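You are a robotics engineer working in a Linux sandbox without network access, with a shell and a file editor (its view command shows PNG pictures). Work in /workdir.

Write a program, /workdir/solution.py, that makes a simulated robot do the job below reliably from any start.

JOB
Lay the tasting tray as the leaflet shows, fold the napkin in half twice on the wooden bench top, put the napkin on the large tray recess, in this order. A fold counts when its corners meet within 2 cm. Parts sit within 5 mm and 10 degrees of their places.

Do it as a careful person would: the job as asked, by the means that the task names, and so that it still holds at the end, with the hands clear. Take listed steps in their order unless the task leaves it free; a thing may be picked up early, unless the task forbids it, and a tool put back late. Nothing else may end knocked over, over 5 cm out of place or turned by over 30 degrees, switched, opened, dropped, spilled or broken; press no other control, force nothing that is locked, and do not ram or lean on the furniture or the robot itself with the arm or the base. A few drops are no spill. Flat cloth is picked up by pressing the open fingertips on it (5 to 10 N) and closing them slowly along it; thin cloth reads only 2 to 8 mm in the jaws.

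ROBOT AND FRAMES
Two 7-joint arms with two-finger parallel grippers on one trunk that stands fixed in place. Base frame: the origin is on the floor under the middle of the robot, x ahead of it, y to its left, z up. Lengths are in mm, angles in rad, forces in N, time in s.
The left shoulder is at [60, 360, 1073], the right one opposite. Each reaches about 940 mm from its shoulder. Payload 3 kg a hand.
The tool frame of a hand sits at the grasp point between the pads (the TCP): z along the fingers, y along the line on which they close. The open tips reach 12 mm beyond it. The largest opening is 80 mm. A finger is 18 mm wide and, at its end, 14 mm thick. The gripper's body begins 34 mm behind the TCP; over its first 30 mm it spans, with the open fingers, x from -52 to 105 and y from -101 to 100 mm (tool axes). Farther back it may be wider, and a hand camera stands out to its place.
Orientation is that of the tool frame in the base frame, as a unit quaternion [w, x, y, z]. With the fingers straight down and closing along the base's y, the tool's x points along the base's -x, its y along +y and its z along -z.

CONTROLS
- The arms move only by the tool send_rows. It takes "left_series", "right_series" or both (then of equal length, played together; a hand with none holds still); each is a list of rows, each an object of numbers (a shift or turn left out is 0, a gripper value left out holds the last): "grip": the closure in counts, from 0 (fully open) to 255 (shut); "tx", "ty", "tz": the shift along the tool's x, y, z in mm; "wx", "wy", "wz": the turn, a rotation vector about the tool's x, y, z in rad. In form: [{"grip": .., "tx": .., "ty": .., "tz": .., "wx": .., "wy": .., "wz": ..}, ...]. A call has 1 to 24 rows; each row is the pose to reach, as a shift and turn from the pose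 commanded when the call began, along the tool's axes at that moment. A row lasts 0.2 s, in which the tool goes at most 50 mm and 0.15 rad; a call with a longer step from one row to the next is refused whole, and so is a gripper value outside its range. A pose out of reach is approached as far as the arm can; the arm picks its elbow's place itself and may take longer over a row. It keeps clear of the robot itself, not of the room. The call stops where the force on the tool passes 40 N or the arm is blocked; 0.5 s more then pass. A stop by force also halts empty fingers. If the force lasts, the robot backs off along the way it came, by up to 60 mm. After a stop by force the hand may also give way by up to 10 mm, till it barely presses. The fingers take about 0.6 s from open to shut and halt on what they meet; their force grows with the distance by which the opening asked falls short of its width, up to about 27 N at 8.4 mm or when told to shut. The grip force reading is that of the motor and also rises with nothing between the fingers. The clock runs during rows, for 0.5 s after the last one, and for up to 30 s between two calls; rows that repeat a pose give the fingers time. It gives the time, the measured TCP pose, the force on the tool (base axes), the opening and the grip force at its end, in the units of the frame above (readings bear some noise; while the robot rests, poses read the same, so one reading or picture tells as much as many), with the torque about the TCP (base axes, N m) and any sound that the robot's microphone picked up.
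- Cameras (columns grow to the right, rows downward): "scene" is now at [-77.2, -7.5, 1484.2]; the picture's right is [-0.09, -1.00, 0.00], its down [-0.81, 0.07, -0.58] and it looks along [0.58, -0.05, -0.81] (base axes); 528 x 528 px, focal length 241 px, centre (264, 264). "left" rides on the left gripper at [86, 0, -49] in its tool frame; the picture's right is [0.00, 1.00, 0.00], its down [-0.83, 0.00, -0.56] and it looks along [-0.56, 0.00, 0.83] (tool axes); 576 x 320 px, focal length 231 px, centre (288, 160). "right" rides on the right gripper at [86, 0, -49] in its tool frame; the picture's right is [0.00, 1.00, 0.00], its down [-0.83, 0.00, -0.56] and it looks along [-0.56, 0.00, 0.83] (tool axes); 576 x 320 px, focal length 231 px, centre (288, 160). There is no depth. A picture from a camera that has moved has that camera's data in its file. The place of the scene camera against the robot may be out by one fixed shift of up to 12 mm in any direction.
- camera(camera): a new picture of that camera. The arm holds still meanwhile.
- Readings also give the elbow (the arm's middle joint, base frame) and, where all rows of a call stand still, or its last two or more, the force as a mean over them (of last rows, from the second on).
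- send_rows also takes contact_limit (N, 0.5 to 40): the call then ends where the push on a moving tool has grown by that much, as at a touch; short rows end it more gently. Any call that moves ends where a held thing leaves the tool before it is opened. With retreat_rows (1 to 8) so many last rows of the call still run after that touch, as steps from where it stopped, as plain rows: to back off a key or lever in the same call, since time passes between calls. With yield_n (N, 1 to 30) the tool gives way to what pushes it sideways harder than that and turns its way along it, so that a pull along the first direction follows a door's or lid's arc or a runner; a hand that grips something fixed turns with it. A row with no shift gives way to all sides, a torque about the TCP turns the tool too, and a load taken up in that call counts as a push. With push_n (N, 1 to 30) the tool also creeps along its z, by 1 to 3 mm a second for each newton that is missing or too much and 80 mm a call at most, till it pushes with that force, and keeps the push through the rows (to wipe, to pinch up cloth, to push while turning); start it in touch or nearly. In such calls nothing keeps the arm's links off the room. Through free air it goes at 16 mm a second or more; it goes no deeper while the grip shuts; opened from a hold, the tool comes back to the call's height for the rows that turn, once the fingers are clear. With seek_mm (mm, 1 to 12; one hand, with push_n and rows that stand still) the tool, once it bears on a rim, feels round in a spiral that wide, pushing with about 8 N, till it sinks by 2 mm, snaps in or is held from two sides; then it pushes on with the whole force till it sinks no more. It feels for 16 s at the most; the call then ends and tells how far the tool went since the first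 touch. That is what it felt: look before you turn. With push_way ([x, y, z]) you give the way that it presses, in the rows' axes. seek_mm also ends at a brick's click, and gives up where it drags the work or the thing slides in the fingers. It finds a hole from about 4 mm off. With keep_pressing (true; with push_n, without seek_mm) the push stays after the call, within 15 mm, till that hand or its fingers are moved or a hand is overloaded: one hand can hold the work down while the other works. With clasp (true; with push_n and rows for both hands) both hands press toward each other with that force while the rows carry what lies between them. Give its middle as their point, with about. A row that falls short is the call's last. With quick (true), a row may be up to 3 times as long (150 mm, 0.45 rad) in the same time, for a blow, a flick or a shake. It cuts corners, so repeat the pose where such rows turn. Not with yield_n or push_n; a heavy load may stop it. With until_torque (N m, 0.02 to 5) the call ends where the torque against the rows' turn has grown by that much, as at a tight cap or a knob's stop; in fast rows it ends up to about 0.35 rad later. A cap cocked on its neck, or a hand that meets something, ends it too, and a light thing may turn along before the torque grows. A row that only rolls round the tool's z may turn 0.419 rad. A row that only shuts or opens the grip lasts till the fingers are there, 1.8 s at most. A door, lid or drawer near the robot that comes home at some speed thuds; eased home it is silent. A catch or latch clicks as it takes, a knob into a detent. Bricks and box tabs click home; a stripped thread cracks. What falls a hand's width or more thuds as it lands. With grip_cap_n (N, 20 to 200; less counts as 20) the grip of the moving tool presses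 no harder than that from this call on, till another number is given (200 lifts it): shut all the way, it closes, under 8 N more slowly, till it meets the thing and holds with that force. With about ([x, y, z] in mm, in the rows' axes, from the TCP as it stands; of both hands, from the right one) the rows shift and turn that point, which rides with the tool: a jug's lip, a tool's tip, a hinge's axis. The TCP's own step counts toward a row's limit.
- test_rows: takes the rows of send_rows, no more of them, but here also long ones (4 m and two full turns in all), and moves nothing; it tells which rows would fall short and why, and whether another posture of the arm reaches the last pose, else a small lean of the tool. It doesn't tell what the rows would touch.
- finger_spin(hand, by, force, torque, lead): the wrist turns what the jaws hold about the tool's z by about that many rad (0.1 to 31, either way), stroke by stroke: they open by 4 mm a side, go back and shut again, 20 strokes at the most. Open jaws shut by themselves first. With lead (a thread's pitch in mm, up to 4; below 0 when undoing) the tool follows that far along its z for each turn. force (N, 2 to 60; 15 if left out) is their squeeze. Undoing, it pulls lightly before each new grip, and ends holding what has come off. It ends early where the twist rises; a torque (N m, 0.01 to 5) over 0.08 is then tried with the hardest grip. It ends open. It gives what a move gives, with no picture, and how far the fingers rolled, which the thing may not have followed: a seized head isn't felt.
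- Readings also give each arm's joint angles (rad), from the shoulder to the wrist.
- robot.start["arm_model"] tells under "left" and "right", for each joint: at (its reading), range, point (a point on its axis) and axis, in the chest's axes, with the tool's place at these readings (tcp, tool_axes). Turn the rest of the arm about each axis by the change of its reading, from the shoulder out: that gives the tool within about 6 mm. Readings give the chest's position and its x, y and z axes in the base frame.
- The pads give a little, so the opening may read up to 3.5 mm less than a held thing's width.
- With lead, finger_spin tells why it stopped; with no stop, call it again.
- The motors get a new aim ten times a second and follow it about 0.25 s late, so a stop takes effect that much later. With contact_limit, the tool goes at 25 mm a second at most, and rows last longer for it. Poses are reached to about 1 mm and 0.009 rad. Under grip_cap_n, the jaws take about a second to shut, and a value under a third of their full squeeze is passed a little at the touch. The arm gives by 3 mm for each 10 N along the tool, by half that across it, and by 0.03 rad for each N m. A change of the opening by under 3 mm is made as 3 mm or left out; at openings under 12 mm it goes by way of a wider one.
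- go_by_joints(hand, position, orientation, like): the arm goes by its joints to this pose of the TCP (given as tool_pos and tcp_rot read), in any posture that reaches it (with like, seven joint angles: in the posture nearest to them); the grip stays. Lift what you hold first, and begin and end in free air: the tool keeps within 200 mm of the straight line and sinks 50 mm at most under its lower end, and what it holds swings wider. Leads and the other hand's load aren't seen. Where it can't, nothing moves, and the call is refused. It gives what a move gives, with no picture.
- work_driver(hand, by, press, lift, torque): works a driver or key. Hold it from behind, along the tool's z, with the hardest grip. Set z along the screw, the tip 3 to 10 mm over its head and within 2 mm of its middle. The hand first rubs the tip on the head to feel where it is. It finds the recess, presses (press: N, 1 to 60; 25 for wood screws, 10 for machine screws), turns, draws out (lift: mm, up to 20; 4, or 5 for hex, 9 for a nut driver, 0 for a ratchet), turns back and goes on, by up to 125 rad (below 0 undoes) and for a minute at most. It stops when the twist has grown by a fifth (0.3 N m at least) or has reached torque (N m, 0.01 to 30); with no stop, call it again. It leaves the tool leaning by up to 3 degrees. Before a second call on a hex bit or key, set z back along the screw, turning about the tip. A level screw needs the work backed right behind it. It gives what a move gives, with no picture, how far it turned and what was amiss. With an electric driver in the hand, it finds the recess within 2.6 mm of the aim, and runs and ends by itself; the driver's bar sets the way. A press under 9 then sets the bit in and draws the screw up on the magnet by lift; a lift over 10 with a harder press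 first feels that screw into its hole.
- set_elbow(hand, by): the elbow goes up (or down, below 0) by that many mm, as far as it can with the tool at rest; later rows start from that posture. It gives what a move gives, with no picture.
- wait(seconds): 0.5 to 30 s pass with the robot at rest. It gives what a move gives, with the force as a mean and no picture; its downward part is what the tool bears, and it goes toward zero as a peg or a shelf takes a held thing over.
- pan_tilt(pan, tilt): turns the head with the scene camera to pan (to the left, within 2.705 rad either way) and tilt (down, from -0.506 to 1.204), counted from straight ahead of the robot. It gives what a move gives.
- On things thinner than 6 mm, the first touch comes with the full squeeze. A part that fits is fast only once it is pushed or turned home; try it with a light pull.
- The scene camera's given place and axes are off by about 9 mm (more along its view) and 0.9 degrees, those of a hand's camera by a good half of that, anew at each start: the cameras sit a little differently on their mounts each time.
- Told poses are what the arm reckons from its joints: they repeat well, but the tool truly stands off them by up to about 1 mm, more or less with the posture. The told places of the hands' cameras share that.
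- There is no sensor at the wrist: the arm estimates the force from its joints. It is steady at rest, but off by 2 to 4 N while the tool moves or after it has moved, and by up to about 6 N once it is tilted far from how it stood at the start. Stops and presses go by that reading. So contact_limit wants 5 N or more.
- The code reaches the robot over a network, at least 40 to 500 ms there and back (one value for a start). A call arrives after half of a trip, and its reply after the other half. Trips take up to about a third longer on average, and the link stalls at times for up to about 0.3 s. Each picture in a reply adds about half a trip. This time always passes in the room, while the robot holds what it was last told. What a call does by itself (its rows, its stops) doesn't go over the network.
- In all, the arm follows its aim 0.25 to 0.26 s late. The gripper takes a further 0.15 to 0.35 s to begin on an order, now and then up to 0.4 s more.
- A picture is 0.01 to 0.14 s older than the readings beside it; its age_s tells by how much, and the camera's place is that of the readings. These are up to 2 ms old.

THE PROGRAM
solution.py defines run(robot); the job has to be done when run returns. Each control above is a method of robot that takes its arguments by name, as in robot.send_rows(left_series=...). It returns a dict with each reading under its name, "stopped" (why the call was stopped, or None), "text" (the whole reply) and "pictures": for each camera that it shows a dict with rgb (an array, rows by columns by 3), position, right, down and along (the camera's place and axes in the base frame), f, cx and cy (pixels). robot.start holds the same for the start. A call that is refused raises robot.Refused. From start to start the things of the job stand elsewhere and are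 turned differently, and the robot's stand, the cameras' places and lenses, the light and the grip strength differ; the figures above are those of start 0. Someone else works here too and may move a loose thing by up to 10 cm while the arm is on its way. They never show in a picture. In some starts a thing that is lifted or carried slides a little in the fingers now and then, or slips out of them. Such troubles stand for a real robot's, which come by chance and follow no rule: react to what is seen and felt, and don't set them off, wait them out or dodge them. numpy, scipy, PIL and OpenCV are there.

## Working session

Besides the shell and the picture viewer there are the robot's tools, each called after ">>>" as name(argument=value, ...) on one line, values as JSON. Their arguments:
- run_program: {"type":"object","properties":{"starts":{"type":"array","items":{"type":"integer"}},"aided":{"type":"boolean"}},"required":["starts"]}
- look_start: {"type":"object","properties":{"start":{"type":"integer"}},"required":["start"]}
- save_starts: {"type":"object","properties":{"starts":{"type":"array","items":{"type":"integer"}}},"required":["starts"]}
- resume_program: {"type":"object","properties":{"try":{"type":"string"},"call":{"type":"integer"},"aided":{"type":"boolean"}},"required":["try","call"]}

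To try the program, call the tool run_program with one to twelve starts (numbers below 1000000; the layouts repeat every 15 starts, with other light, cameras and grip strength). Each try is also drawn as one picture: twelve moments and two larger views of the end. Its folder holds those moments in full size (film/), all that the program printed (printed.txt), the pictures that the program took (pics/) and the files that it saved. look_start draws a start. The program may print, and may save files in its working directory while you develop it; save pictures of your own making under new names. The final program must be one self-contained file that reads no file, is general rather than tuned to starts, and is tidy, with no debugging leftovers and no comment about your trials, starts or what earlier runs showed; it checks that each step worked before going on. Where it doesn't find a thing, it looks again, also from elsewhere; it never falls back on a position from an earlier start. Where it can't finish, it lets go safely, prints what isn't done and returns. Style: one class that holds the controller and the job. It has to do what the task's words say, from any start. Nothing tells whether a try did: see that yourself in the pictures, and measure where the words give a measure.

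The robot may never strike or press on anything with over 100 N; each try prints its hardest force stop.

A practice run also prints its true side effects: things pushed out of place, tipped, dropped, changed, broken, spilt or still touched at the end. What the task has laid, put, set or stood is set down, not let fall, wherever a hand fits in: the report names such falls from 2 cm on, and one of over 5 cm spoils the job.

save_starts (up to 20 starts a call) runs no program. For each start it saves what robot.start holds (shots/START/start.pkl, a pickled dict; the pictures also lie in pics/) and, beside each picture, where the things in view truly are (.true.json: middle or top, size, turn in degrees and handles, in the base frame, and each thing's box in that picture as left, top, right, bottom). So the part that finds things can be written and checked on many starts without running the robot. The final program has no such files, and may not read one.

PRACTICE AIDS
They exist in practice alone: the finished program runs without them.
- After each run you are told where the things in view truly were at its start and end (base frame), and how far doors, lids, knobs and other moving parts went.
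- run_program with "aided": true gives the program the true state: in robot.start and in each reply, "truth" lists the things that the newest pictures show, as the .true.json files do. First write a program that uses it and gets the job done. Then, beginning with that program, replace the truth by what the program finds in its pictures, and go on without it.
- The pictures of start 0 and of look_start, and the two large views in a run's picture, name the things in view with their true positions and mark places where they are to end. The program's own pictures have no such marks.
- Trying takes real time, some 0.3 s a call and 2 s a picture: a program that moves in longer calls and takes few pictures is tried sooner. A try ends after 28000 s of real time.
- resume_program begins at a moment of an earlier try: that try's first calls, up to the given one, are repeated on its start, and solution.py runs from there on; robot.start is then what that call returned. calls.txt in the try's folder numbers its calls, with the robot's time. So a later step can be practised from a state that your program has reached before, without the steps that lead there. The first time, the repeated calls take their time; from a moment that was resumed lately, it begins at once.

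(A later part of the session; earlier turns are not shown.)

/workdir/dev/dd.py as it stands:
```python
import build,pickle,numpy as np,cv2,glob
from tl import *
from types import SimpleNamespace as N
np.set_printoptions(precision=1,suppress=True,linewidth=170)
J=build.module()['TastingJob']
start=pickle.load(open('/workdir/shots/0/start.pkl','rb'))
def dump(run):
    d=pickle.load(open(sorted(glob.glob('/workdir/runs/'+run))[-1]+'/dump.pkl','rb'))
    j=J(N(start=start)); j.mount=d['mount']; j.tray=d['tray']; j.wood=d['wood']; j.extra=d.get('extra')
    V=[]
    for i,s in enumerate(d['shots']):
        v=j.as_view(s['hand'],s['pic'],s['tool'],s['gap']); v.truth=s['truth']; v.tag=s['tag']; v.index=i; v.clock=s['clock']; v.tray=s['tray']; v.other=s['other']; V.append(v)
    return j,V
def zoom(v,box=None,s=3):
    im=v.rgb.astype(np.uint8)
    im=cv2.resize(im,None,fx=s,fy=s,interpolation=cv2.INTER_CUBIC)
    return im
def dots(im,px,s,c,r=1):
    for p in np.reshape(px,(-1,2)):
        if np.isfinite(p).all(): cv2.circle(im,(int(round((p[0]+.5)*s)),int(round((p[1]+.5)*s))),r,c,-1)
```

```bash
cd /workdir/dev; cat p7_fold.py; cat e_cloth.py e_6.py e_log.py
```

```text
    # ------------------------------------------------------------------ spreading the napkin

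    SIDE = 300.0
    # The napkin is drawn out aslant, as the right hand reaches only the near right of the free bench.
    LANE_YAW = -35.0

    def find_lane(self, view):
        """Chooses the stretch of bare bench on which the napkin is drawn out and folded."""
        cell = 2.0
        cells = self.grid(self.tray[:2] + [-400, 60], self.tray[:2] + [220, 860], cell, self.bench + 2)
        pixels = self.project(view, cells)
        seen = self.sample(view.clear, pixels) > 0.99
        rosy, cool, light = np.moveaxis(self.sample(self.tones(view), pixels), -1, 0)
        napkin = ndimage.binary_opening(self.sample(self.likeness(view, "napkin"), pixels) > 0.3, iterations=3)
        napkin = ndimage.binary_dilation(ndimage.binary_fill_holes(napkin), iterations=14)
        rough = np.abs(light - ndimage.median_filter(light, 15)) > 0.2
        taken = ((np.abs(rosy) > 0.07) | (np.abs(cool) > 0.13) | rough) & seen & ~napkin
        taken = self.ring_mean(taken.astype(np.float32), 0, 4) > 0.15
        taken |= (np.abs(self.to_tray(cells)[..., :2]) < self.TRAY_HALF).all(-1) | (np.cumsum(seen, 0) == 0)
        crowding = np.clip(1 - ndimage.distance_transform_edt(~taken) * cell / 25, 0, 1).astype(np.float32)
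        patch = self.grid((-250, -250), (251, 251), cell, 0.0) @ self.turn("z", self.LANE_YAW)
        needed = (np.abs(patch[..., 0] - 72) < 84) & (np.abs(patch[..., 1]) < self.SIDE / 2)
        cost = cv2.filter2D(crowding, -1, needed.astype(np.float32), borderType=cv2.BORDER_REPLICATE)
        far_right = cells[..., :2] + self.turn("z", self.LANE_YAW)[:2, :2] @ [self.SIDE / 2, -self.SIDE / 2]
        stretch = np.linalg.norm(far_right - self.forward("right", self.joints("right"))[2][1, :2], axis=-1)
        cost += 0.5 * cells[..., 0] + 0.3 * cells[..., 1] + 8 * np.maximum(stretch - 790, 0)
        self.lane = cells[np.unravel_index(np.argmin(cost), cost.shape)][:2]

    def spot(self, along, across):
        """A point of the lane: along the way that the napkin is drawn out, and to the left of it."""
        return self.lane + along * self.level(self.LANE_YAW) + across * self.level(self.LANE_YAW + 90)

    def along_lane(self, stations, span, across=0.0, step=14.0, **options):
        """Takes both hands through stations (along, height) of the lane, a span apart."""
        self.lead_pair([(self.spot(along, across), height) for along, height in stations], self.LANE_YAW, span,
                       step=step, **options)

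    def survey_napkin(self):
        """The napkin's whole outline, seen from above with both hands out of the way."""
        self.take_turn("left")
        self.set_gap("left", 80)
        places = [self.from_tray((x, y, 0)) for x, y in ((-55, 430), (-120, 500), (-20, 260), (-150, 250))]
        outline = None
        while places:
            view = self.look_at("left", self.over_bench(places.pop(0), 0), 380, 0, -15, (0, 10, 20))
            if view is None:
                continue
            if self.lane is None:
                self.find_lane(view)
            last, outline = outline, self.napkin_outline(view) or outline
            if outline and (outline.sure.mean() > 0.97 or last):
                break
            if outline:
                places.insert(0, outline.points.mean(0) + [30, 0])
        if outline is None:
            raise self.Trouble("the napkin is not in sight")
        return outline

    def rim_hold(self, outline, corners):
        """A place within the left hand's reach on the rim, a few fingers' widths from one of the corners:
        best on a straight edge beside a square corner."""
        holds = []
        for corner, side in itertools.product(corners, (-1, 1)):
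            flaws = (self.crookedness(outline, corner.index + 8 * side, corner.index + 90 * side)
                     + abs(corner.opening - 90) / 6 + min(corner.blunt, 12) / 2)
            holds.append((flaws, self.corner_at(outline, (corner.index + 62 * side) % len(outline.points), (2, 20))))
        for _, hold in sorted(holds, key=lambda entry: entry[0]):
            if self.pinching_pose("left", hold.tip + self.PINCH_DEPTH * hold.inward,
                                  self.heading(hold.inward) + np.array([0, 180]), 44):
                return hold
        return self.farthest_corner(outline, [-1, 0])

    # The way along which the hanging napkin is drawn out so that its lowest corner trails towards the right hand.
    TRAIL_YAW = 72.0

    def trail_napkin(self, outline, corners):
        """Lets the napkin hang from the left hand and draws it out, so that its lowest corner trails towards the
        right hand. Returns how far that corner is from the fingers."""
        if not self.pinch_rim("left", self.rim_hold(outline, corners)):
            raise self.Trouble("the pinch at the napkin's rim caught nothing")
        way, yaw = self.level(self.TRAIL_YAW), self.TRAIL_YAW - 180
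        start = self.lane + [0, -160] - 45 * way
        self.lift_clear("left")
        self.lead(25, left=[((outline.points.mean(0) + self.spot(70, 0)) / 2, 360, (self.yaw_of("left") + yaw) / 2),
                            (start, 490, yaw)])
        self.call("wait", seconds=1.0)
        offset = self.lowest_point() - self.pose("left")[0]
        start, length = start - offset[:2], -offset[2]
        laid = min(length - 70, 180)
        self.lead(15, left=[(start, length + 25, yaw), (start + 130 * way, length - 40, yaw),
                            (start + (1.25 * laid + 75) * way, length - laid, yaw)])
        return length

    def hang_long(self, outline):
        """Trails the napkin from a hold far enough from its trailing corner, and returns how far that is."""
        corners = [corner for corner in self.corners(outline) if corner.sure]
        for _ in range(3):
            length = self.trail_napkin(outline, corners)
            if length > 300:
                return length
            self.lead(left=[(self.pose("left")[0][:2] + [45, -20], 40, self.yaw_of("left"))])
            self.release("left")
            outline = self.survey_napkin()
            corners = [self.farthest_corner(outline, -self.level(self.TRAIL_YAW))]
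        raise self.Trouble("the napkin stays bunched up")

    def take_two_corners(self, length):
        """With the napkin trailing from the left hand, gets two neighbouring corners into the hands:
        hung from the first hold and from the trailing corner, it trails a neighbour of that corner."""
        way, tail = self.level(self.TRAIL_YAW), self.lane + [0, -160]
        corner = self.see_corner("right", tail + 25 * way, self.TRAIL_YAW)
        lag = (tail - corner.tip) @ way
        if lag > 15:
            here = self.pose("left")[0]
            self.lead(left=[(here[:2] + min(lag + 10, 110) * way, here[2] - self.bench, self.yaw_of("left"))])
            corner = None
        self.take_corner("right", tail + 25 * way, self.TRAIL_YAW, (0, -25), corner)
        span = length - 25
        line = self.lane + [0, span / 2 - 245]
        backs = ((90, 0), (90, 0))
        self.lift_clear("right")
        self.lead_pair([(line + [-130, 0], 300)], 0, span, backs)
        self.call("wait", seconds=1.0)
        self.lead_pair([(line + [-10, 0], 205), (line + [125, 0], 115)], 0, span, backs, step=14)
        self.lead(left=[(line + [145, min(span / 2 - 40, 110)], 40, -90)])
        self.release("left")
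        self.take_corner("left", line + [-20, 0], 0, (0, -25))

    def draw_out(self, span, across=0.0, **options):
        """Lets the napkin hang from both hands and lays its lower half on the lane."""
        self.along_lane([(-50, 320)], span, across, step=18, **options)
        self.call("wait", seconds=1.0)
        self.along_lane([(-25, 298), (85, 240), (190, 155), (170, 130)], span, across, **options)

    def hang_from_corners(self):
        self.lift_clear(*self.HANDS)
        self.along_lane([(50, 260)], self.LONG_SPAN, step=18)
        self.draw_out(self.LONG_SPAN)

    LONG_SPAN = SIDE - 28
    SHORT_SPAN = SIDE / 2 - 28

    def lay_open(self):
        self.along_lane([(175, 90), (175, 35)], self.LONG_SPAN - 10)
        self.release(*self.HANDS)

    def near_edge(self, outline):
        """The left and right corner of a whole edge of the napkin that lies straight across the lane, or None."""
        left, right = (self.farthest_corner(outline, self.level(self.LANE_YAW + 180 - 45 * side)) for side in (1, -1))
        length = (right.index - left.index) % len(outline.points)
        whole = (left.sure and right.sure and self.SIDE - 60 < np.linalg.norm(left.tip - right.tip) < self.SIDE + 15
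                 and abs(self.wrap(self.heading(left.tip - right.tip) - 90 - self.LANE_YAW)) < 25)
        return (left, right) if whole and self.crookedness(outline, left.index, left.index + length) < 25 else None

    def put_napkin_down(self):
        """Lays the napkin on the lane, however it is held, and takes the hands off it."""
        holder = next((hand for hand in self.HANDS if self.has_cloth(hand)), None)
        self.release(*(hand for hand in self.HANDS if hand != holder))
        if holder:
            self.take_turn(holder)
            here, yaw = self.pose(holder)[0], -90 if holder == "left" else 45
            start, end = self.lane + [-20, -190], self.lane + [170, 20]
            if holder == "right":
                start, end = self.lane + [70, 0], self.lane + [20, -190]
            stations = [(here, max(here[2] - self.bench, 300), self.yaw_of(holder)), (start, 430, yaw), (start, 330, yaw),
                        (end, 110, yaw), (end, 40, yaw)]
            self.follow({holder: [self.reaching(holder, self.over_bench(point, height), turn)
                                  for point, height, turn in stations]}, step=22)
            self.release(holder)

    def trailing_corners(self, watchers):
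        """The left and right corner that lie on the bench below the hands, as these hands' cameras see them."""
        outlines = {hand: self.napkin_outline(self.shoot(hand)) for hand in set(watchers)}
        if not all(outlines.values()):
            raise self.Trouble("the napkin is not in sight")
        return [self.farthest_corner(outlines[hand], -self.level(self.LANE_YAW - 45 * side))
                for hand, side in zip(watchers, (1, -1))]

    def onto(self, corner, yaw, heights=(40, 19)):
        """The stations that bring a held corner down on one that lies on the bench."""
        return [(corner.tip + (self.PINCH_DEPTH - 1) * self.level(yaw), height, yaw) for height in heights]

    def first_fold(self, edge):
        """Hangs the napkin from the corners of its near edge and, if all four corners are open, folds it over
        on the lane. Else lays it open the other way round. Tells whether it is folded."""
        yaws = [self.LANE_YAW - 45, self.LANE_YAW + 45]
        nears = [corner.tip + 25 * corner.inward for corner in edge]
        corners = [self.see_corner(*entry) for entry in zip(self.HANDS, nears, yaws)]
        corners = [self.take_corner(hand, near, yaw, (0,), corner)
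                   for hand, near, yaw, corner in zip(self.HANDS, nears, yaws, corners)]
        clean = all(corner.clean and self.gap(hand) < 3.3 for hand, corner in zip(self.HANDS, corners))
        self.hang_from_corners()
        if clean:
            self.along_lane([(75, 75)], self.LONG_SPAN)
            corners = self.trailing_corners(self.HANDS)
            if all(corner.clean for corner in corners):
                self.lead(8, **{hand: self.onto(corner, yaw) for hand, corner, yaw in zip(self.HANDS, corners, yaws)})
                self.release(*self.HANDS)
                return True
            self.along_lane([(170, 130)], self.LONG_SPAN)
        self.lay_open()
        return False

    def second_fold(self, strip):
        """Hangs the once folded napkin from its right end and folds it over on the lane. The hands are close
        together here, so one of them always leans out of the other one's way."""
        yaw = self.LANE_YAW + self.wrap(strip.yaw - 90 - self.LANE_YAW, 180)
        near, far = (strip.middle + 50 * side * self.level(yaw) - 125 * self.level(yaw + 90) for side in (-1, 1))
        crease = self.see_corner("right", far, yaw + 135)
        self.park("right")
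        self.take_corner("left", near, yaw + 45, (0,))
        self.lead(12, left=[(self.pose("left")[0][:2] + 14 * self.level(yaw + 30), 55, yaw - 8, 35)])
        self.take_corner("right", far, yaw + 135, (0, -12, -25), crease)
        self.lift_clear("right", height=70)
        span, across = self.SHORT_SPAN, -self.SIDE / 4
        self.lead_pair([(self.spot(70, -50), 220)], self.LANE_YAW + 50, span, ((90, 30), (80, 20)))
        stances = ((52, 6), (90, 42))
        self.draw_out(span, across, stances=stances)
        self.along_lane([(80, 90)], span, across, stances=stances)
        corners = self.trailing_corners(["left", "left"])
        if not all(corner.sure for corner in corners):
            raise self.Trouble("the lower corners are not in sight")
        left, right = (self.onto(corner, self.LANE_YAW + turn, (45, 21)) for corner, turn in zip(corners, (-45, 45)))
        aside = (right[0][0] + 10 * self.level(self.LANE_YAW + 60), 65, self.LANE_YAW + 90, 45)
        self.lead(8, left=left, right=[aside, aside])
        self.release("left")
        self.park("left")
        self.lead(8, right=right)
        self.release("right")

    def carry_napkin(self, square):
        """Draws the folded napkin by its closed corner over the tray's rim into the recess."""
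        yaw = self.LANE_YAW + self.wrap(square.yaw - self.LANE_YAW, 90) + 135
        self.take_turn("right")
        self.take_corner("right", square.middle - 70 * self.level(yaw), yaw, (180, 168))
        middle, way = self.from_tray((*self.HOLLOWS["napkin"][:2], 0))[:2], self.level(self.tray[3] - 45)
        goal = middle + (self.SIDE / 8 ** 0.5 - self.PINCH_DEPTH) * way
        turn = self.tray[3] - 80
        self.lead(8, right=[(self.pose("right")[0][:2] - 10 * self.level(yaw), 48, self.yaw_of("right")),
                            (goal - 140 * way, 48, turn), (goal - 20 * way, 42, turn), (goal, 30, turn)])
        self.release("right")

    def is_folded(self, outline, long):
        shape = self.rectangle(outline)
        return abs(shape.long - long - 2) < 16 and abs(shape.short - self.SIDE / 2 - 2) < 16 and shape.fill > 0.9

    def do_napkin(self):
        folds = 0
        for _ in range(self.ROUNDS):
            try:
                outline = self.survey_napkin()
                if folds == 2 and self.is_folded(outline, self.SIDE / 2):
                    self.carry_napkin(self.rectangle(outline))
                    return
                if folds == 1 and self.is_folded(outline, self.SIDE):
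                    self.second_fold(self.rectangle(outline))
                    folds = 2
                    continue
                folds, edge = 0, self.near_edge(outline)
                if edge:
                    folds = int(self.first_fold(edge))
                    continue
                self.take_two_corners(self.hang_long(outline))
                self.hang_from_corners()
                self.lay_open()
            except self.Trouble as trouble:
                self.note(trouble)
                folds = 0
                self.put_napkin_down()
        raise self.Trouble("the napkin could not be folded")

    ROUNDS = 6


class Cl(Dev):
    show_napkin = False
    def note(self, t): self.log('NOTE', t)
    def mark(self, *a):
        self.log('MARK', *a)
    def own(self):
        nap = [t for t in getattr(self, 'last_truth', []) if t['name'] == 'napkin']
        return np.array(nap[0]['own_corners'], float) if nap else None
    def holds(self, hand):
        C = self.own()
        if C is None: return ''
        d = np.linalg.norm(C - self.pose(hand)[0], axis=1); k = np.argsort(d)
        return 'c%d@%.0f c%d@%.0f' % (k[0], d[k[0]], k[1], d[k[1]])
    def snap(self, tag):
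        o = self.robot.camera(camera='scene')
        self.more = getattr(self, 'more', {}); self.scenes = getattr(self, 'scenes', [])
        self.scenes.append((tag, self.state['clock'], o['pictures']['scene'], o.get('truth', [])))
        if any(t['name'] == 'napkin' for t in o.get('truth', [])): self.last_truth = o['truth']
        self.extra = self.scenes
    def pinch(self, hand, point, yaws, gap, **k):
        ok = super().pinch(hand, point, yaws, gap, **k)
        p, R = self.pose(hand)
        self.shoot(hand)
        self.log('pinch', hand[0], ok, p.round(), 'y%.0f p%.0f' % (self.yaw_of(hand), np.degrees(np.arcsin(-R[2, 0]))), 'gap', self.gap(hand), self.holds(hand))
        return ok
    def farthest_corner(self, o, way):
        c = super().farthest_corner(o, way); C = self.own()
        t = '' if C is None else 'c%d@%.0f' % (np.argmin(np.linalg.norm(C[:, :2] - c.tip, axis=1)), np.linalg.norm(C[:, :2] - c.tip, axis=1).min())
        self.log('corner', c.tip.round(), '%.0f open %.0f blunt %.0f' % (self.heading(c.inward), c.opening, c.blunt), c.sure, c.clean, t); return c
    def lowest_point(self):
        p = super().lowest_point(); C = self.own()
        self.log('hangs', (p - self.pose('left')[0]).round(), '' if C is None else (C[np.argsort(C[:, 2])[:2]] - self.pose('left')[0]).round().tolist()); return p
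    def find_lane(self, view):
        super().find_lane(view); self.log('lane', self.lane); self.more = dict(getattr(self, 'more', {}), lane=self.lane)
    def call(self, control, **a):
        if 'contact_limit' in a and self.laid and len(self.laid) == 7:
            return TastingJob.call(self, control, **a)
        ok = super().call(control, **a)
        if control == 'wait' and len(self.laid) == 7:
            self.snap('hang'); self.log('hung', *[(h[0], self.gap(h), self.holds(h)) for h in self.HANDS if self.has_cloth(h)])
        return ok
    def report(self, tag):
        C = self.own()
        if C is not None: self.log('MARK', tag, 'd01 d12 d23 d30', np.linalg.norm(C - np.roll(C, -1, 0), axis=1).round(), 'diag', np.linalg.norm(C - np.roll(C, 2, 0), axis=1)[:2].round())
    def lane_xy(self, d): return (np.asarray(d)[..., :2] @ self.turn('z', self.LANE_YAW)[:2, :2]).round()
    def is_folded(self, o, long):
        r = self.rectangle(o); ok = super().is_folded(o, long); C = self.own(); t = ''
        if C is not None:
            pairs = sorted(itertools.combinations(range(4), 2), key=lambda p: np.linalg.norm(C[p[0]] - C[p[1]]))[:2 if long > 200 else 6]
            t = [(p, round(float(np.linalg.norm(C[p[0]] - C[p[1]])))) for p in pairs], self.lane_xy(C[:, :2] - self.lane).tolist(), (C[:, 2] - 740).tolist()
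        self.log('MARK folded', long, ok, '%.0fx%.0f fill %.2f' % (r.long, r.short, r.fill), t); return ok
    def final(self):
        self.take_turn('left'); self.set_gap('left', 80)
        v = self.look_at('left', self.from_tray((0, 102, 0)), 330, 0, 0, (0, 10, 20, 30))
        t = [t for t in v.truth if t['name'] == 'napkin']
        if t: self.log('MARK final', (self.to_tray(t[0]['centre']) - [0, 102.3, 0]).round(), (self.to_tray(t[0]['own_corners']) - [0, 102.3, 0]).round().tolist())
    def take_two_corners(self, *a):
        self.log('STEP take_two_corners'); return super().take_two_corners(*a)
    def first_fold(self, *a):
        self.log('STEP first_fold'); return super().first_fold(*a)
    def second_fold(self, *a):
        self.log('STEP second_fold'); return super().second_fold(*a)
    def carry_napkin(self, *a):
        self.log('STEP carry_napkin'); return super().carry_napkin(*a)
    def lay_open(self, *a):
        self.log('STEP lay_open'); return super().lay_open(*a)


def run(robot):
    j = Cl(robot)
    try:
        j.lay_tray(j.calibrate())
        j.log('LAID')
        j.do_napkin()
        j.final()
    except Exception:
        j.log(traceback.format_exc())
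    j.dump()


import pickle, traceback, time, os
np.set_printoptions(precision=1, suppress=True, linewidth=170)
class Dev(TastingJob):
    out = None
    def log(self, *a):
        if Dev.out is None: Dev.out = open('log.txt', 'w')
        print('%.0f' % self.state['clock'], *a, file=Dev.out, flush=True)
    def shoot(self, hand):
        o = self.robot.camera(camera=hand)
        v = self.as_view(hand, o['pictures'][hand], self.pose(hand), self.gap(hand))
        v.truth = o.get('truth', [])
        self.last_truth = v.truth
        self.shots = getattr(self, 'shots', [])
        import inspect
        tag = '/'.join(f.function for f in inspect.stack()[1:5] if f.function not in ('look_at', 'wrapped', 'run', '<listcomp>', '<module>', '_run_code', '_run_module_as_main'))
        v.index = len(self.shots)
        self.shots.append(dict(hand=hand, pic=o['pictures'][hand], tool=v.tool, gap=v.gap, truth=v.truth, tag=tag, clock=self.state['clock'],
                               tray=None if self.tray is None else self.tray.copy(), other=self.pose('left' if hand == 'right' else 'right')))
        nap = [t for t in v.truth if t['name'] == 'napkin']
        if nap and getattr(self, 'show_napkin', False): self.log('   shot', v.index, hand, tag, np.array(nap[0]['own_corners']).astype(int).tolist(), nap[0]['lies_open'])
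        return v
    def call(self, control, **a):
        ok = super().call(control, **a)
        if not ok: self.log('  STOP', self.state['stopped'][:70].replace('the force on the tool','F').replace('stopped in ','').replace('changed by as much as','chg'), 'z', [(round(float(self.pose(h)[0][2]),1), self.state[h+'_force']) for h in self.HANDS if h+'_series' in a])
        extra = [x for x in self.state['text'].split('\n') if not x.startswith(('left', 'right', 'chest', 'head', 'clock', 'stopped'))]
        extra = [x for x in extra if x.strip() and 'stops so far' not in x and 'picture' not in x]
        if extra: self.log('  TEXT', str(extra)[:160])
        return ok
    def truth_of(self, part):
        key = {'cake': 'petit', 'fork': 'fork', 'card': 'card'}[part.kind]
        c = part.place + (27 * part.rot[:, 0] if part.kind == 'fork' else -4.4 * part.rot[:, 2] if part.kind == 'card' else 0)
        T = [t for t in self.last_truth if key in t['name']]
        if not T: return ''
        t = min(T, key=lambda t: np.linalg.norm(t['centre'] - c))
        return 'err %s yaw %.0f tilt %s/%.0f' % (c - t['centre'], self.wrap(self.heading(part.rot[:, 0]) - t['yaw'] - 90, 90), t['tilt'], np.degrees(np.arccos(min(1, part.rot[2, 2]))))
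    def inspect(self, slot):
        p = super().inspect(slot); self.log('inspect', slot, p.place, '%.2f' % p.support, self.truth_of(p)); return p
    def search_for(self, slot):
        self.log('search', slot); super().search_for(slot)
    def pick(self, slot, hand, plan):
        ok = super().pick(slot, hand, plan)
        self.log('pick', slot, hand, ok, 'cost %.1f' % plan.cost, plan.hold[0], 'pitch %.0f' % np.degrees(np.arcsin(plan.hold[1][2, 0])), 'lean', plan.lean, 'gap', self.gap(hand), self.state[hand + '_grasp_force']); return ok
    def put_down(self, slot, hand, plan, relay):
        h = plan.hold[0].copy()
        try: r = super().put_down(slot, hand, plan, relay)
        except self.Trouble as e: self.log('TROUBLE', e); raise
        if np.abs(h - plan.hold[0]).max() > 1: self.log('  HOLD changed', slot, h, plan.hold[0])
        return r
    def route(self, slot, hand, hold, place, rot):
        t = time.process_time(); w = super().route(slot, hand, hold, place, rot)
        top = max(p[2] for p, _ in w) - self.bench - hold[0][2] - self.STANCE[self.loose[slot].kind]
        self.log('  route', slot, len(w), 'top %.0f' % top, 'HIGH' if top > 45 else '', 'cpu %.1f' % (time.process_time() - t)); return w
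    def carry(self, slot, hand, hold, place, rot):
        try: super().carry(slot, hand, hold, place, rot)
        finally:
            if 'truth' in self.robot.start:
                self.shoot(hand); self.log('  carried', slot, self.gap(hand), self.truth_of(self.held_part(hand, self.loose[slot], hold)))
    def set_gap(self, hand, gap, rows=1, **k):
        if gap == 14 and 'truth' in self.robot.start:
            self.shoot(hand); t=[t for t in self.last_truth if 'card' in t['name']]
            if t: self.log('  card before release', self.to_tray(t[0]['centre']), t[0]['tilt'], self.to_tray(self.pose(hand)[0]))
        return super().set_gap(hand, gap, rows, **k)
    def follow(self, paths, **k):
        ok = super().follow(paths, **k)
        if not ok and not self.state['stopped']: self.log('  SHORT', {h: (self.pose(h)[0], p[-1][0], self.joints(h)) for h, p in paths.items()})
        return ok
    def measure_seated(self, slot, views):
        part, ok = super().measure_seated(slot, views)
        self.log('seated', slot, ok, part.place - self.seat(slot).place, '%.2f' % part.support, self.truth_of(part)); return part, ok
    def dump(self):
        pickle.dump(dict(shots=getattr(self, 'shots', []), mount=self.mount, tray=self.tray, wood=self.wood, laid=self.laid, extra=getattr(self, 'extra', None), model=self.model, more=getattr(self, 'more', {})), open('dump.pkl', 'wb'))
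```

```bash
cd /workdir/dev; cat p*.py | grep -oh "^    def [a-z_A-Z0-9]*" | sort | uniq -d; echo; grep -n "def holds" *.py; cat p0_head.py p1_motion.py p2_vision.py; cat build.py nl.sh
```

```text
e_cloth.py:11:    def holds(self, hand):
p5_lay.py:187:    def holds(self, part):
"""Lays the tasting tray, spreads and folds the napkin, and puts it in the large recess.

Lengths are in mm and angles in degrees, in the robot's base frame unless said otherwise.
"""
import itertools
from types import SimpleNamespace as Record

import cv2
import numpy as np
from scipy import ndimage
from scipy.optimize import least_squares
from scipy.spatial import cKDTree
from scipy.spatial.transform import Rotation


class TastingJob:
    """The controller of both arms, what the cameras find, and the steps of the job."""

    class Trouble(Exception):
        """A step did not go as planned."""

    HANDS = ("left", "right")
    UP = np.array([0.0, 0.0, 1.0])
    CAMERA_IN_TOOL = np.array([86.0, 0.0, -49.0])
    TIP = 12.0
    EASY_POSTURE = np.array([0.0, 0.2, 0.0, 1.9, 0.0, 1.1, 0.0])

    def __init__(self, robot):
        self.robot = robot
        self.state = robot.start
        self.model = robot.start["arm_model"]
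        self.mount = {hand: np.zeros(6) for hand in self.HANDS}
        self.wood = {}
        self.tray = None
        self.loose = {}
        self.laid = {}
        self.lane = None

    # ------------------------------------------------------------------ geometry

    @staticmethod
    def turn(axis, degrees):
        """The rotation matrix about an axis, given as a letter or a vector."""
        axis = np.eye(3)["xyz".index(axis)] if isinstance(axis, str) else np.asarray(axis, float)
        return cv2.Rodrigues(axis / np.linalg.norm(axis) * np.radians(degrees))[0]

    @classmethod
    def facing(cls, yaw=0.0, pitch=0.0, roll=0.0):
        """A tool orientation. At zero the fingers point down and the camera is on the robot's side;
        pitch swings the fingers away from the camera, roll swings them along the closing line."""
        return cls.turn("z", yaw) @ cls.turn("y", -pitch) @ cls.turn("x", roll) @ np.diag([-1.0, 1.0, -1.0])

    @staticmethod
    def unit(vector):
        vector = np.asarray(vector, float)
        return vector / np.maximum(np.linalg.norm(vector, axis=-1, keepdims=True), 1e-9)

    @staticmethod
    def wrap(degrees, period=360.0):
        return (degrees + period / 2) % period - period / 2

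    @staticmethod
    def heading(vector):
        return float(np.degrees(np.arctan2(vector[1], vector[0])))

    # ------------------------------------------------------------------ kinematics

    def forward(self, hand, angles):
        """The tool's pose at these joint angles, and a point and the axis of each joint."""
        arm = self.model[hand]
        rot, shift = np.eye(3), np.array(self.state["chest position"], float)
        points, axes = np.zeros((7, 3)), np.zeros((7, 3))
        for i in range(7):
            point, axis = np.array(arm["point"][i]), np.array(arm["axis"][i])
            points[i], axes[i] = rot @ point + shift, rot @ axis
            rot = rot @ cv2.Rodrigues(axis * (angles[i] - arm["at"][i]))[0]
            shift = points[i] - rot @ point
        return rot @ np.array(arm["tcp"]) + shift, rot @ np.array(arm["tool_axes"]).T, points, axes

    def posture(self, hand, place, rot, seed=None):
        """Joint angles with the elbow up that reach a pose well inside the limits, or None."""
        low, high = np.array(self.model[hand]["range"]).T + np.array([[0.1], [-0.1]])
        low[3] = 0.62
        if seed is None:
            starts = [np.r_[self.EASY_POSTURE[:6], wrist] for wrist in np.linspace(low[6], high[6], 7)[1::2]]
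            starts.sort(key=lambda q: -np.trace(self.forward(hand, q)[1].T @ rot))
        else:
            starts = [np.array(seed, float)]
        pull = np.array([0.0, 0.0, 1.0, 0.0, 0.5, 0.0, 0.0])
        for angles in starts[:2]:
            for step in range(60):
                here, frame, points, axes = self.forward(hand, angles)
                error = np.r_[(place - here) / 300, cv2.Rodrigues(rot @ frame.T)[0].ravel()]
                if step > 12 and np.linalg.norm(error) < 0.002:
                    return angles
                jacobian = np.r_[np.cross(axes, here - points).T / 300, axes.T]
                stuck = ((angles <= low) | (angles >= high)) & ((jacobian.T @ error > 0) == (angles >= high))
                jacobian[:, stuck] = 0
                inverse = jacobian.T @ np.linalg.inv(jacobian @ jacobian.T + 0.002 * np.eye(6))
                change = inverse @ error
                if step < 12:
                    change -= 0.3 * (np.eye(7) - inverse @ jacobian) @ (pull * angles)
                angles = np.clip(angles + change * min(1.0, 0.5 / (np.abs(change).max() + 1e-9)), low, high)
        return None

    # ------------------------------------------------------------------ moving

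    def pose(self, hand):
        w, x, y, z = self.state[hand + "_tcp_rot"]
        return np.array(self.state[hand + "_tool_pos"], float), Rotation.from_quat([x, y, z, w]).as_matrix()

    def gap(self, hand):
        return float(self.state[hand + "_finger_gap"])

    def joints(self, hand):
        return np.array(self.state[hand + "_joint angles"], float)

    def call(self, control, **arguments):
        """Runs a control, keeps its readings and tells whether it ran to its end."""
        self.state = getattr(self.robot, control)(**arguments)
        return not self.state["stopped"]

    @staticmethod
    def counts(gap):
        return float(np.clip(255 * (1 - gap / 80), 0, 255))

    def follow(self, paths, step=38.0, swing=0.12, **options):
        """Takes one or both hands through lists of poses, in step with each other, and tells whether they
        got to the end. A pose is (place, orientation) or (place, orientation, finger gap)."""
        trail = {hand: [] for hand in paths}
        last = {hand: self.pose(hand) for hand in paths}
        for poses in zip(*paths.values()):
            legs = {hand: (np.asarray(pose[0], float) - last[hand][0],
                           Rotation.from_matrix(last[hand][1].T @ pose[1]).as_rotvec())
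                    for hand, pose in zip(paths, poses)}
            count = 1 + int(max(max(np.linalg.norm(d) / step, np.linalg.norm(w) / swing) for d, w in legs.values()))
            for hand, pose in zip(paths, poses):
                (place, rot), (shift, spin) = last[hand], legs[hand]
                trail[hand] += [(place + shift * t, rot @ cv2.Rodrigues(spin * t)[0], *pose[2:])
                                for t in np.arange(1, count + 1) / count]
                last[hand] = (np.asarray(pose[0], float), pose[1])
        total = len(next(iter(trail.values())))
        for batch in np.array_split(np.arange(total), -(-total // 22)):
            series = {}
            for hand in paths:
                place, rot = self.pose(hand)
                rows = []
                for index in batch:
                    there, frame, *gap = trail[hand][index]
                    values = np.r_[rot.T @ (there - place), Rotation.from_matrix(rot.T @ frame).as_rotvec()]
                    rows.append(dict(zip(("tx", "ty", "tz", "wx", "wy", "wz"), values.tolist())))
                    if gap:
                        rows[-1]["grip"] = self.counts(gap[0])
                series[hand + "_series"] = rows
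            if not self.call("send_rows", **series, **options):
                return False
            for hand in paths:
                (place, rot), (there, frame, *_) = self.pose(hand), trail[hand][batch[-1]]
                if np.linalg.norm(there - place) > 10 or Rotation.from_matrix(rot.T @ frame).magnitude() > 0.1:
                    return False
        return True

    def line(self, hand, place, rot=None, **options):
        """A straight move; tells whether it ran to its end."""
        return self.follow({hand: [(place, self.pose(hand)[1] if rot is None else rot)]}, **options)

    def settle(self, hand, place, rot, within=0.5):
        """Takes out what is left of the error after a move."""
        for _ in range(3):
            here, frame = self.pose(hand)
            if np.linalg.norm(place - here) < within and Rotation.from_matrix(frame.T @ rot).magnitude() < 0.007:
                return
            self.line(hand, place, rot, step=10)

    def set_gap(self, hand, gap, rows=1, **options):
        gaps = np.linspace(self.gap(hand), gap, rows + 1)[1:]
        return self.call("send_rows", **{hand + "_series": [{"grip": self.counts(g)} for g in gaps]}, **options)

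    def jump(self, hand, place, rot):
        """A move by the joints through free air, into the posture with the elbow up."""
        place = np.asarray(place, float)
        angles = self.posture(hand, place, rot)
        if angles is None:
            return False
        x, y, z, w = Rotation.from_matrix(rot).as_quat().tolist()
        try:
            return self.call("go_by_joints", hand=hand, position=place.tolist(), orientation=[w, x, y, z],
                             like=angles.tolist())
        except self.robot.Refused:
            return False

    def hand_boxes(self, gap):
        """The fingers, body and camera as boxes (low corner, high corner) in the tool's frame."""
        boxes = [((-52, -101, -140), (45, 101, -34)), ((0, -32, -140), (106, 32, -34))]
        for top, end, thick in ((-6, self.TIP, 14), (-12, -6, 18), (-18, -12, 22), (-34, -18, 30)):
            boxes += [((-10, gap / 2, top), (10, gap / 2 + thick, end)), ((-10, -gap / 2 - thick, top), (10, -gap / 2, end))]
        return np.array(boxes, float)

    def hand_depth(self, rot, gap=80.0, boxes=slice(None)):
        """How far the lowest point of the hand lies below the TCP."""
        low, high = np.moveaxis(self.hand_boxes(gap)[boxes], 1, 0)
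        return float(np.maximum(-low * rot[2], -high * rot[2]).sum(1).max())

    def clearance(self, place, rot, gap, points):
        """The least distance from the hand to any of the points; below zero where one is inside it."""
        if len(points) == 0:
            return np.inf
        low, high = np.moveaxis(self.hand_boxes(gap), 1, 0)
        local = ((points - place) @ rot)[:, None]
        outside = np.maximum(low - local, local - high)
        return float((np.linalg.norm(np.maximum(outside, 0), axis=-1) + np.minimum(outside.max(-1), 0)).min())

    def travel(self, hand, place, rot):
        """Takes an empty hand to a pose, passing above all that stands on the bench."""
        place = np.asarray(place, float)
        if self.posture(hand, place, rot) is None:
            return False
        here, frame = self.pose(hand)
        ceiling = (self.bench if self.tray is not None else place[2] - 300) + 85
        floor = ceiling + max(self.hand_depth(rot), self.hand_depth(frame))
        spin = self.posture(hand, place, rot, self.joints(hand))
        near = (spin is not None and np.linalg.norm(place - here) < 250 and abs(self.joints(hand)[2]) < 0.7
                and np.abs(spin - self.joints(hand)).max() < 1.2)
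        floor += 0 if near else 35
        above = [np.r_[point[:2], max(point[2], floor)] for point in (here, place)]
        if near:
            return self.follow({hand: [(above[0], frame), (above[1], rot), (place, rot)]})
        if here[2] < floor - 1:
            self.line(hand, above[0], frame)
        if not self.jump(hand, above[1], rot):
            return False
        return above[1][2] < place[2] + 1 or self.line(hand, place, rot)

    def park(self, hand):
        """Takes a hand out of the other one's way."""
        home = np.array([430.0, 450.0 if hand == "left" else -450.0, 1030.0])
        if np.linalg.norm(self.pose(hand)[0] - home) > 20 and not self.travel(hand, home, self.facing()):
            self.follow({hand: [(np.r_[self.pose(hand)[0][:2], home[2]], self.pose(hand)[1]), (home, self.facing())]})

    def take_turn(self, hand):
        self.park("right" if hand == "left" else "left")

    # ------------------------------------------------------------------ pictures

    def as_view(self, hand, picture, tool, gap):
        """A hand camera's picture with all that is needed to measure in it."""
        rgb = np.asarray(picture["rgb"], np.float32)[..., :3]
        view = Record(hand=hand, rgb=rgb, smooth=cv2.GaussianBlur(rgb, (0, 0), 0.7), tool=tool, gap=gap,
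                      place=np.array(picture["position"], float), f=float(picture["f"]),
                      axes=Rotation.from_matrix(np.array([picture[k] for k in ("right", "down", "along")]).T).as_matrix(),
                      centre=np.array([picture["cx"], picture["cy"]], float) - 0.5)
        view.clear = self.clear_of_fingers(view)
        return view

    def shoot(self, hand):
        picture = self.robot.camera(camera=hand)["pictures"][hand]
        return self.as_view(hand, picture, self.pose(hand), self.gap(hand))

    def camera_pose(self, view, mount=None):
        """Where the camera truly is: its told pose corrected by the measured error of its mount."""
        mount = self.mount[view.hand] if mount is None else mount
        return view.place + view.axes @ mount[:3], view.axes @ cv2.Rodrigues(np.radians(mount[3:]))[0]

    def project(self, view, points, mount=None):
        place, axes = self.camera_pose(view, mount)
        local = (np.asarray(points, float) - place) @ axes
        return view.centre + view.f * local[..., :2] / np.maximum(local[..., 2:], 1.0)

    def rays(self, view, pixels):
        place, axes = self.camera_pose(view)
        flat = (np.asarray(pixels, float) - view.centre) / view.f
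        return place, self.unit(np.concatenate([flat, np.ones_like(flat[..., :1])], -1) @ axes.T)

    def on_level(self, view, pixels, height):
        """The points at this height that the pixels show."""
        place, ways = self.rays(view, pixels)
        return place + ways * (height - place[2]) / np.minimum(ways[..., 2:], -1e-3)

    @staticmethod
    def sample(image, pixels):
        """The image's values at fractional pixels; zero outside it."""
        flat = np.asarray(pixels, np.float32).reshape(-1, 2)
        width = 1024
        padded = np.zeros((-(-len(flat) // width) * width, 2), np.float32)
        padded[:len(flat)] = np.clip(flat, -1e4, 1e4)
        values = cv2.remap(image.astype(np.float32, copy=False), padded.reshape(-1, width, 2), None, cv2.INTER_LINEAR)
        return values.reshape(len(padded), -1)[:len(flat)].reshape(np.shape(pixels)[:-1] + image.shape[2:])

    def clear_of_fingers(self, view):
        """A mask of the pixels that the hand's own fingers do not cover."""
        mask = np.ones(view.rgb.shape[:2], np.uint8)
        place, rot = view.tool
        slack = 1.5 if self.mount[view.hand].any() else 9.0
        for side in (-1, 1):
            corners = [(x * (half + slack), side * (view.gap / 2 + y), z)
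                       for z, half, inner, outer in ((self.TIP + slack, 9, 0, 14), (-10, 9, 0, 17), (-34, 11, 0, 28))
                       for x in (-1, 1) for y in (inner - slack, outer + slack)]
            pixels = self.project(view, place + np.array(corners) @ rot.T)
            cv2.fillConvexPoly(mask, cv2.convexHull(np.round(pixels).astype(np.int32)), 0)
        mask[:2], mask[-2:], mask[:, :2], mask[:, -2:] = 0, 0, 0, 0
        return mask.astype(np.float32)

    def look_at(self, hand, target, distance, yaw=0.0, pitch=0.0, nearby=(0,)):
        """A picture of a point from a distance, from the first of the nearby pitches within reach, or None."""
        for extra in nearby:
            rot = self.facing(yaw, pitch + extra)
            place = np.asarray(target, float) - rot @ (self.CAMERA_IN_TOOL + distance * np.array([-0.56, 0.0, 0.83]))
            if self.travel(hand, place, rot):
                return self.shoot(hand)
        return None

    @staticmethod
    def grid(low, high, cell, height):
        """Level points in rows along x and columns along y."""
        xs, ys = np.arange(low[0], high[0], cell), np.arange(low[1], high[1], cell)
        return np.stack(np.broadcast_arrays(xs[:, None], ys[None, :], height), -1).astype(float)

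    def edge_offsets(self, view, pixels, normals, reach, image, sign):
        """How far along each normal the image has its steepest step, and how steep that is.
        sign 1 wants it brighter along the normal, -1 darker and 0 takes any change of colour."""
        steps = np.arange(-reach - 1, reach + 1.25, 0.5)
        along = np.array([-1.0, 0.0, 1.0])[:, None, None, None] * normals[:, None, ::-1] * [1, -1]
        line = pixels[:, None] + steps[:, None] * normals[:, None]
        profile = self.sample(image, line + along).mean(0)
        slope = profile[:, 2:] - profile[:, :-2]
        slope = sign * slope if sign else np.linalg.norm(slope, axis=-1)
        best = np.argmax(slope * (1 - 0.3 * (steps[1:-1] / (reach + 1)) ** 2), 1)
        inner = np.clip(best, 1, slope.shape[1] - 2)
        before, peak, after = (slope[np.arange(len(best)), inner + k] for k in (-1, 0, 1))
        shift = np.clip(0.5 * (before - after) / np.minimum(before - 2 * peak + after, -1e-6), -1, 1)
        seen = (self.sample(view.clear, line).min(1) > 0.99) & (best == inner)
        return steps[1:-1][inner] + 0.5 * shift, np.where(seen, peak, 0.0)

    def image_normals(self, view, points, tangents, outward):
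        """The pixels of points on edges, and the edges' normals in the picture, on the outward side."""
        pixels = self.project(view, points)
        normals = self.unit(self.project(view, points + tangents) - pixels)[:, ::-1] * [1, -1]
        side = np.sum(normals * (self.project(view, points + outward) - pixels), 1)
        return pixels, normals * np.where(side < 0, -1, 1)[:, None]

import sys,glob,os
# build.py [experiment file]  -> /workdir/solution.py
here=os.path.dirname(os.path.abspath(__file__))
def source():
    return ''.join(open(f).read() for f in sorted(glob.glob(here+'/p[0-9]*_*.py')))
def module():
    g={}; exec(compile(source(),'job','exec'),g); return g
if __name__=='__main__':
    s=source().rstrip('\n')+'\n'
    tail=''.join(open(f).read() for f in sys.argv[1:]) if len(sys.argv)>1 else '\n\ndef run(robot):\n    TastingJob(robot).work()\n'
    open('/workdir/solution.py','w').write(s+tail)
    compile(s+tail,'solution','exec')
# nl.sh RUNPREFIX [regex]: the napkin part of the logs, short
for d in $(ls -d /workdir/runs/$1* | sort -V); do echo "== $(basename $d)"; if grep -q LAID $d/log.txt; then sed -n '/LAID/,$p' $d/log.txt; else grep -q inspect $d/log.txt && tail -2 $d/log.txt || cat $d/log.txt; fi | grep -E "${2:-pinch |hangs|NOTE|MARK|Trouble|Error|SHORT|STOP}" | grep -v "shot.*pinch" | grep -v "^  *raise" | sed 's/, /,/g; s/  */ /g; s/\[ /[/g; s/array//g' | cut -c1-${3:-120}; done
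```

```bash
cd /workdir; ls; ls -d runs/* 2>/dev/null | tail; cat dev/lg.sh; cat dev/sv.py
```

```text
dev
pics
runs
shots
solution.py
start0
runs/023_start8
runs/024_start5
runs/025_start0
runs/025_start12
runs/025_start14
runs/025_start2
runs/025_start3
runs/025_start5
runs/025_start7
runs/025_start9
#!/bin/bash
# lg.sh RUN [maxlines] : only the unusual lines
for d in $(ls -d /workdir/runs/$1* | sort -V); do echo "== $(basename $d)"; python3 - $d/log.txt ${2:-40} <<'PY'
import sys,re
n=0
for l in open(sys.argv[1]):
    if re.match(r'  File|    |$',l.rstrip()) or 'Traceback' in l or 'search card' in l: continue
    m=re.search(r'err \[(.*?)\] yaw (-?\d+) tilt (\d+)/(\d+)',l)
    if m and 'False' not in l:
        e=max(abs(float(x)) for x in m.group(1).split())
        if e<2.5 and abs(int(m.group(2)))<3 and abs(int(m.group(3))-int(m.group(4)))<6: continue
    if re.search('pick .* True',l) or ('route' in l and 'HIGH' not in l) or 'STOP' in l and ('card' not in l and 'chg' in l): continue
    print(l.rstrip()[:150]); n+=1
    if n>=int(sys.argv[2]): break
PY
done
import sys,glob
from dd import *
# sv.py RUNPREFIX cols scale tag... : top views (ortho) with true corners, of the pictures whose tag holds one of the words
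def top(j,v,s=1.0,box=None):
    x0,x1,y0,y1=box or (530,950,j.tray[1]+170,j.tray[1]+650)
    xs=x1-(np.arange(int((x1-x0)*s))+.5)/s; ys=y1-(np.arange(int((y1-y0)*s))+.5)/s
    X=np.stack(np.broadcast_arrays(xs[:,None],ys[None,:],j.bench+2),-1)
    im=j.sample(v.rgb,j.project(v,X)); im=np.clip(im*(200/np.percentile(v.rgb[...,0],85)),0,255).astype(np.uint8)
    P=lambda p:(int((y1-p[1])*s),int((x1-p[0])*s))
    for t in v.truth:
        if t['name']=='napkin':
            for k,c in enumerate(t['own_corners']):
                col=(255,0,0) if c[2]<760 else (255,255,0)
                cv2.circle(im,P(c),3,col,1); cv2.putText(im,'%d'%k,P(np.array(c)+[3,-3,0]),0,0.45,col)
    return im
if __name__=='__main__':
    ims=[];lab=[]
    for d in sorted(glob.glob('/workdir/runs/'+sys.argv[1]+'*'),key=lambda s:int(s.split('start')[-1].split('_')[0])):
        name=d.split('/')[-1]; j,V=dump(name)
        for v in V:
            if any(k in v.tag or k==str(v.index) for k in sys.argv[4:]):
                ims.append(top(j,v,float(sys.argv[3]))); lab.append('%s %d t%.0f %s %s'%(name[9:],v.index,v.clock,v.hand[0],v.tag[:18]))
    sheet(ims,int(sys.argv[2]),'/tmp/a.png',lab,1); print(len(ims))
```

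```bash
cd /workdir/dev; sed -i 's/def holds(self, hand)/def held_corner(self, hand)/; s/self\.holds(hand)/self.held_corner(hand)/; s/self\.holds(h))/self.held_corner(h))/' e_cloth.py; grep -n "holds\|held_corner" e_cloth.py; python3 - <<'E'
import re,glob
src=''.join(open(f).read() for f in sorted(glob.glob('p[0-9]_*.py')))
main=set(re.findall(r'^    def (\w+)',src,re.M))
dev=open('e_log.py').read()+open('e_cloth.py').read()
for n in re.findall(r'^    def (\w+)',dev,re.M):
    if n in main: print('override',n, 'super' if ('super().'+n) in dev else 'NO SUPER')
used=set(re.findall(r'self\.(\w+)',src+dev))
defs=main|set(re.findall(r'^    def (\w+)',dev,re.M))|set(re.findall(r'^    (\w+) =',src+dev,re.M))|set(re.findall(r'self\.(\w+) =',src+dev))
print(used-defs)
E
python3 build.py e_log.py e_cloth.py e_6.py; tail -5 /workdir/runs/025_start0/log.txt
```

```text
11:    def held_corner(self, hand):
26:        self.log('pinch', hand[0], ok, p.round(), 'y%.0f p%.0f' % (self.yaw_of(hand), np.degrees(np.arcsin(-R[2, 0]))), 'gap', self.gap(hand), self.held_corner(hand))
42:            self.snap('hang'); self.log('hung', *[(h[0], self.gap(h), self.held_corner(h)) for h in self.HANDS if self.has_cloth(h)])
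override shoot NO SUPER
override call super
override inspect super
override search_for super
override pick super
override put_down super
override route super
override carry super
override set_gap super
override follow super
override measure_seated super
override pinch super
override farthest_corner super
override lowest_point super
override find_lane super
override call super
override is_folded super
override take_two_corners super
override first_fold super
override second_fold super
override carry_napkin super
override lay_open super
{'Trouble'}
  File "solution.py", line 109, in pose
    w, x, y, z = self.state[hand + "_tcp_rot"]
                            ~~~~~^~~~~~~~~~~~
TypeError: unsupported operand type(s) for +: 'types.SimpleNamespace' and 'str'
```

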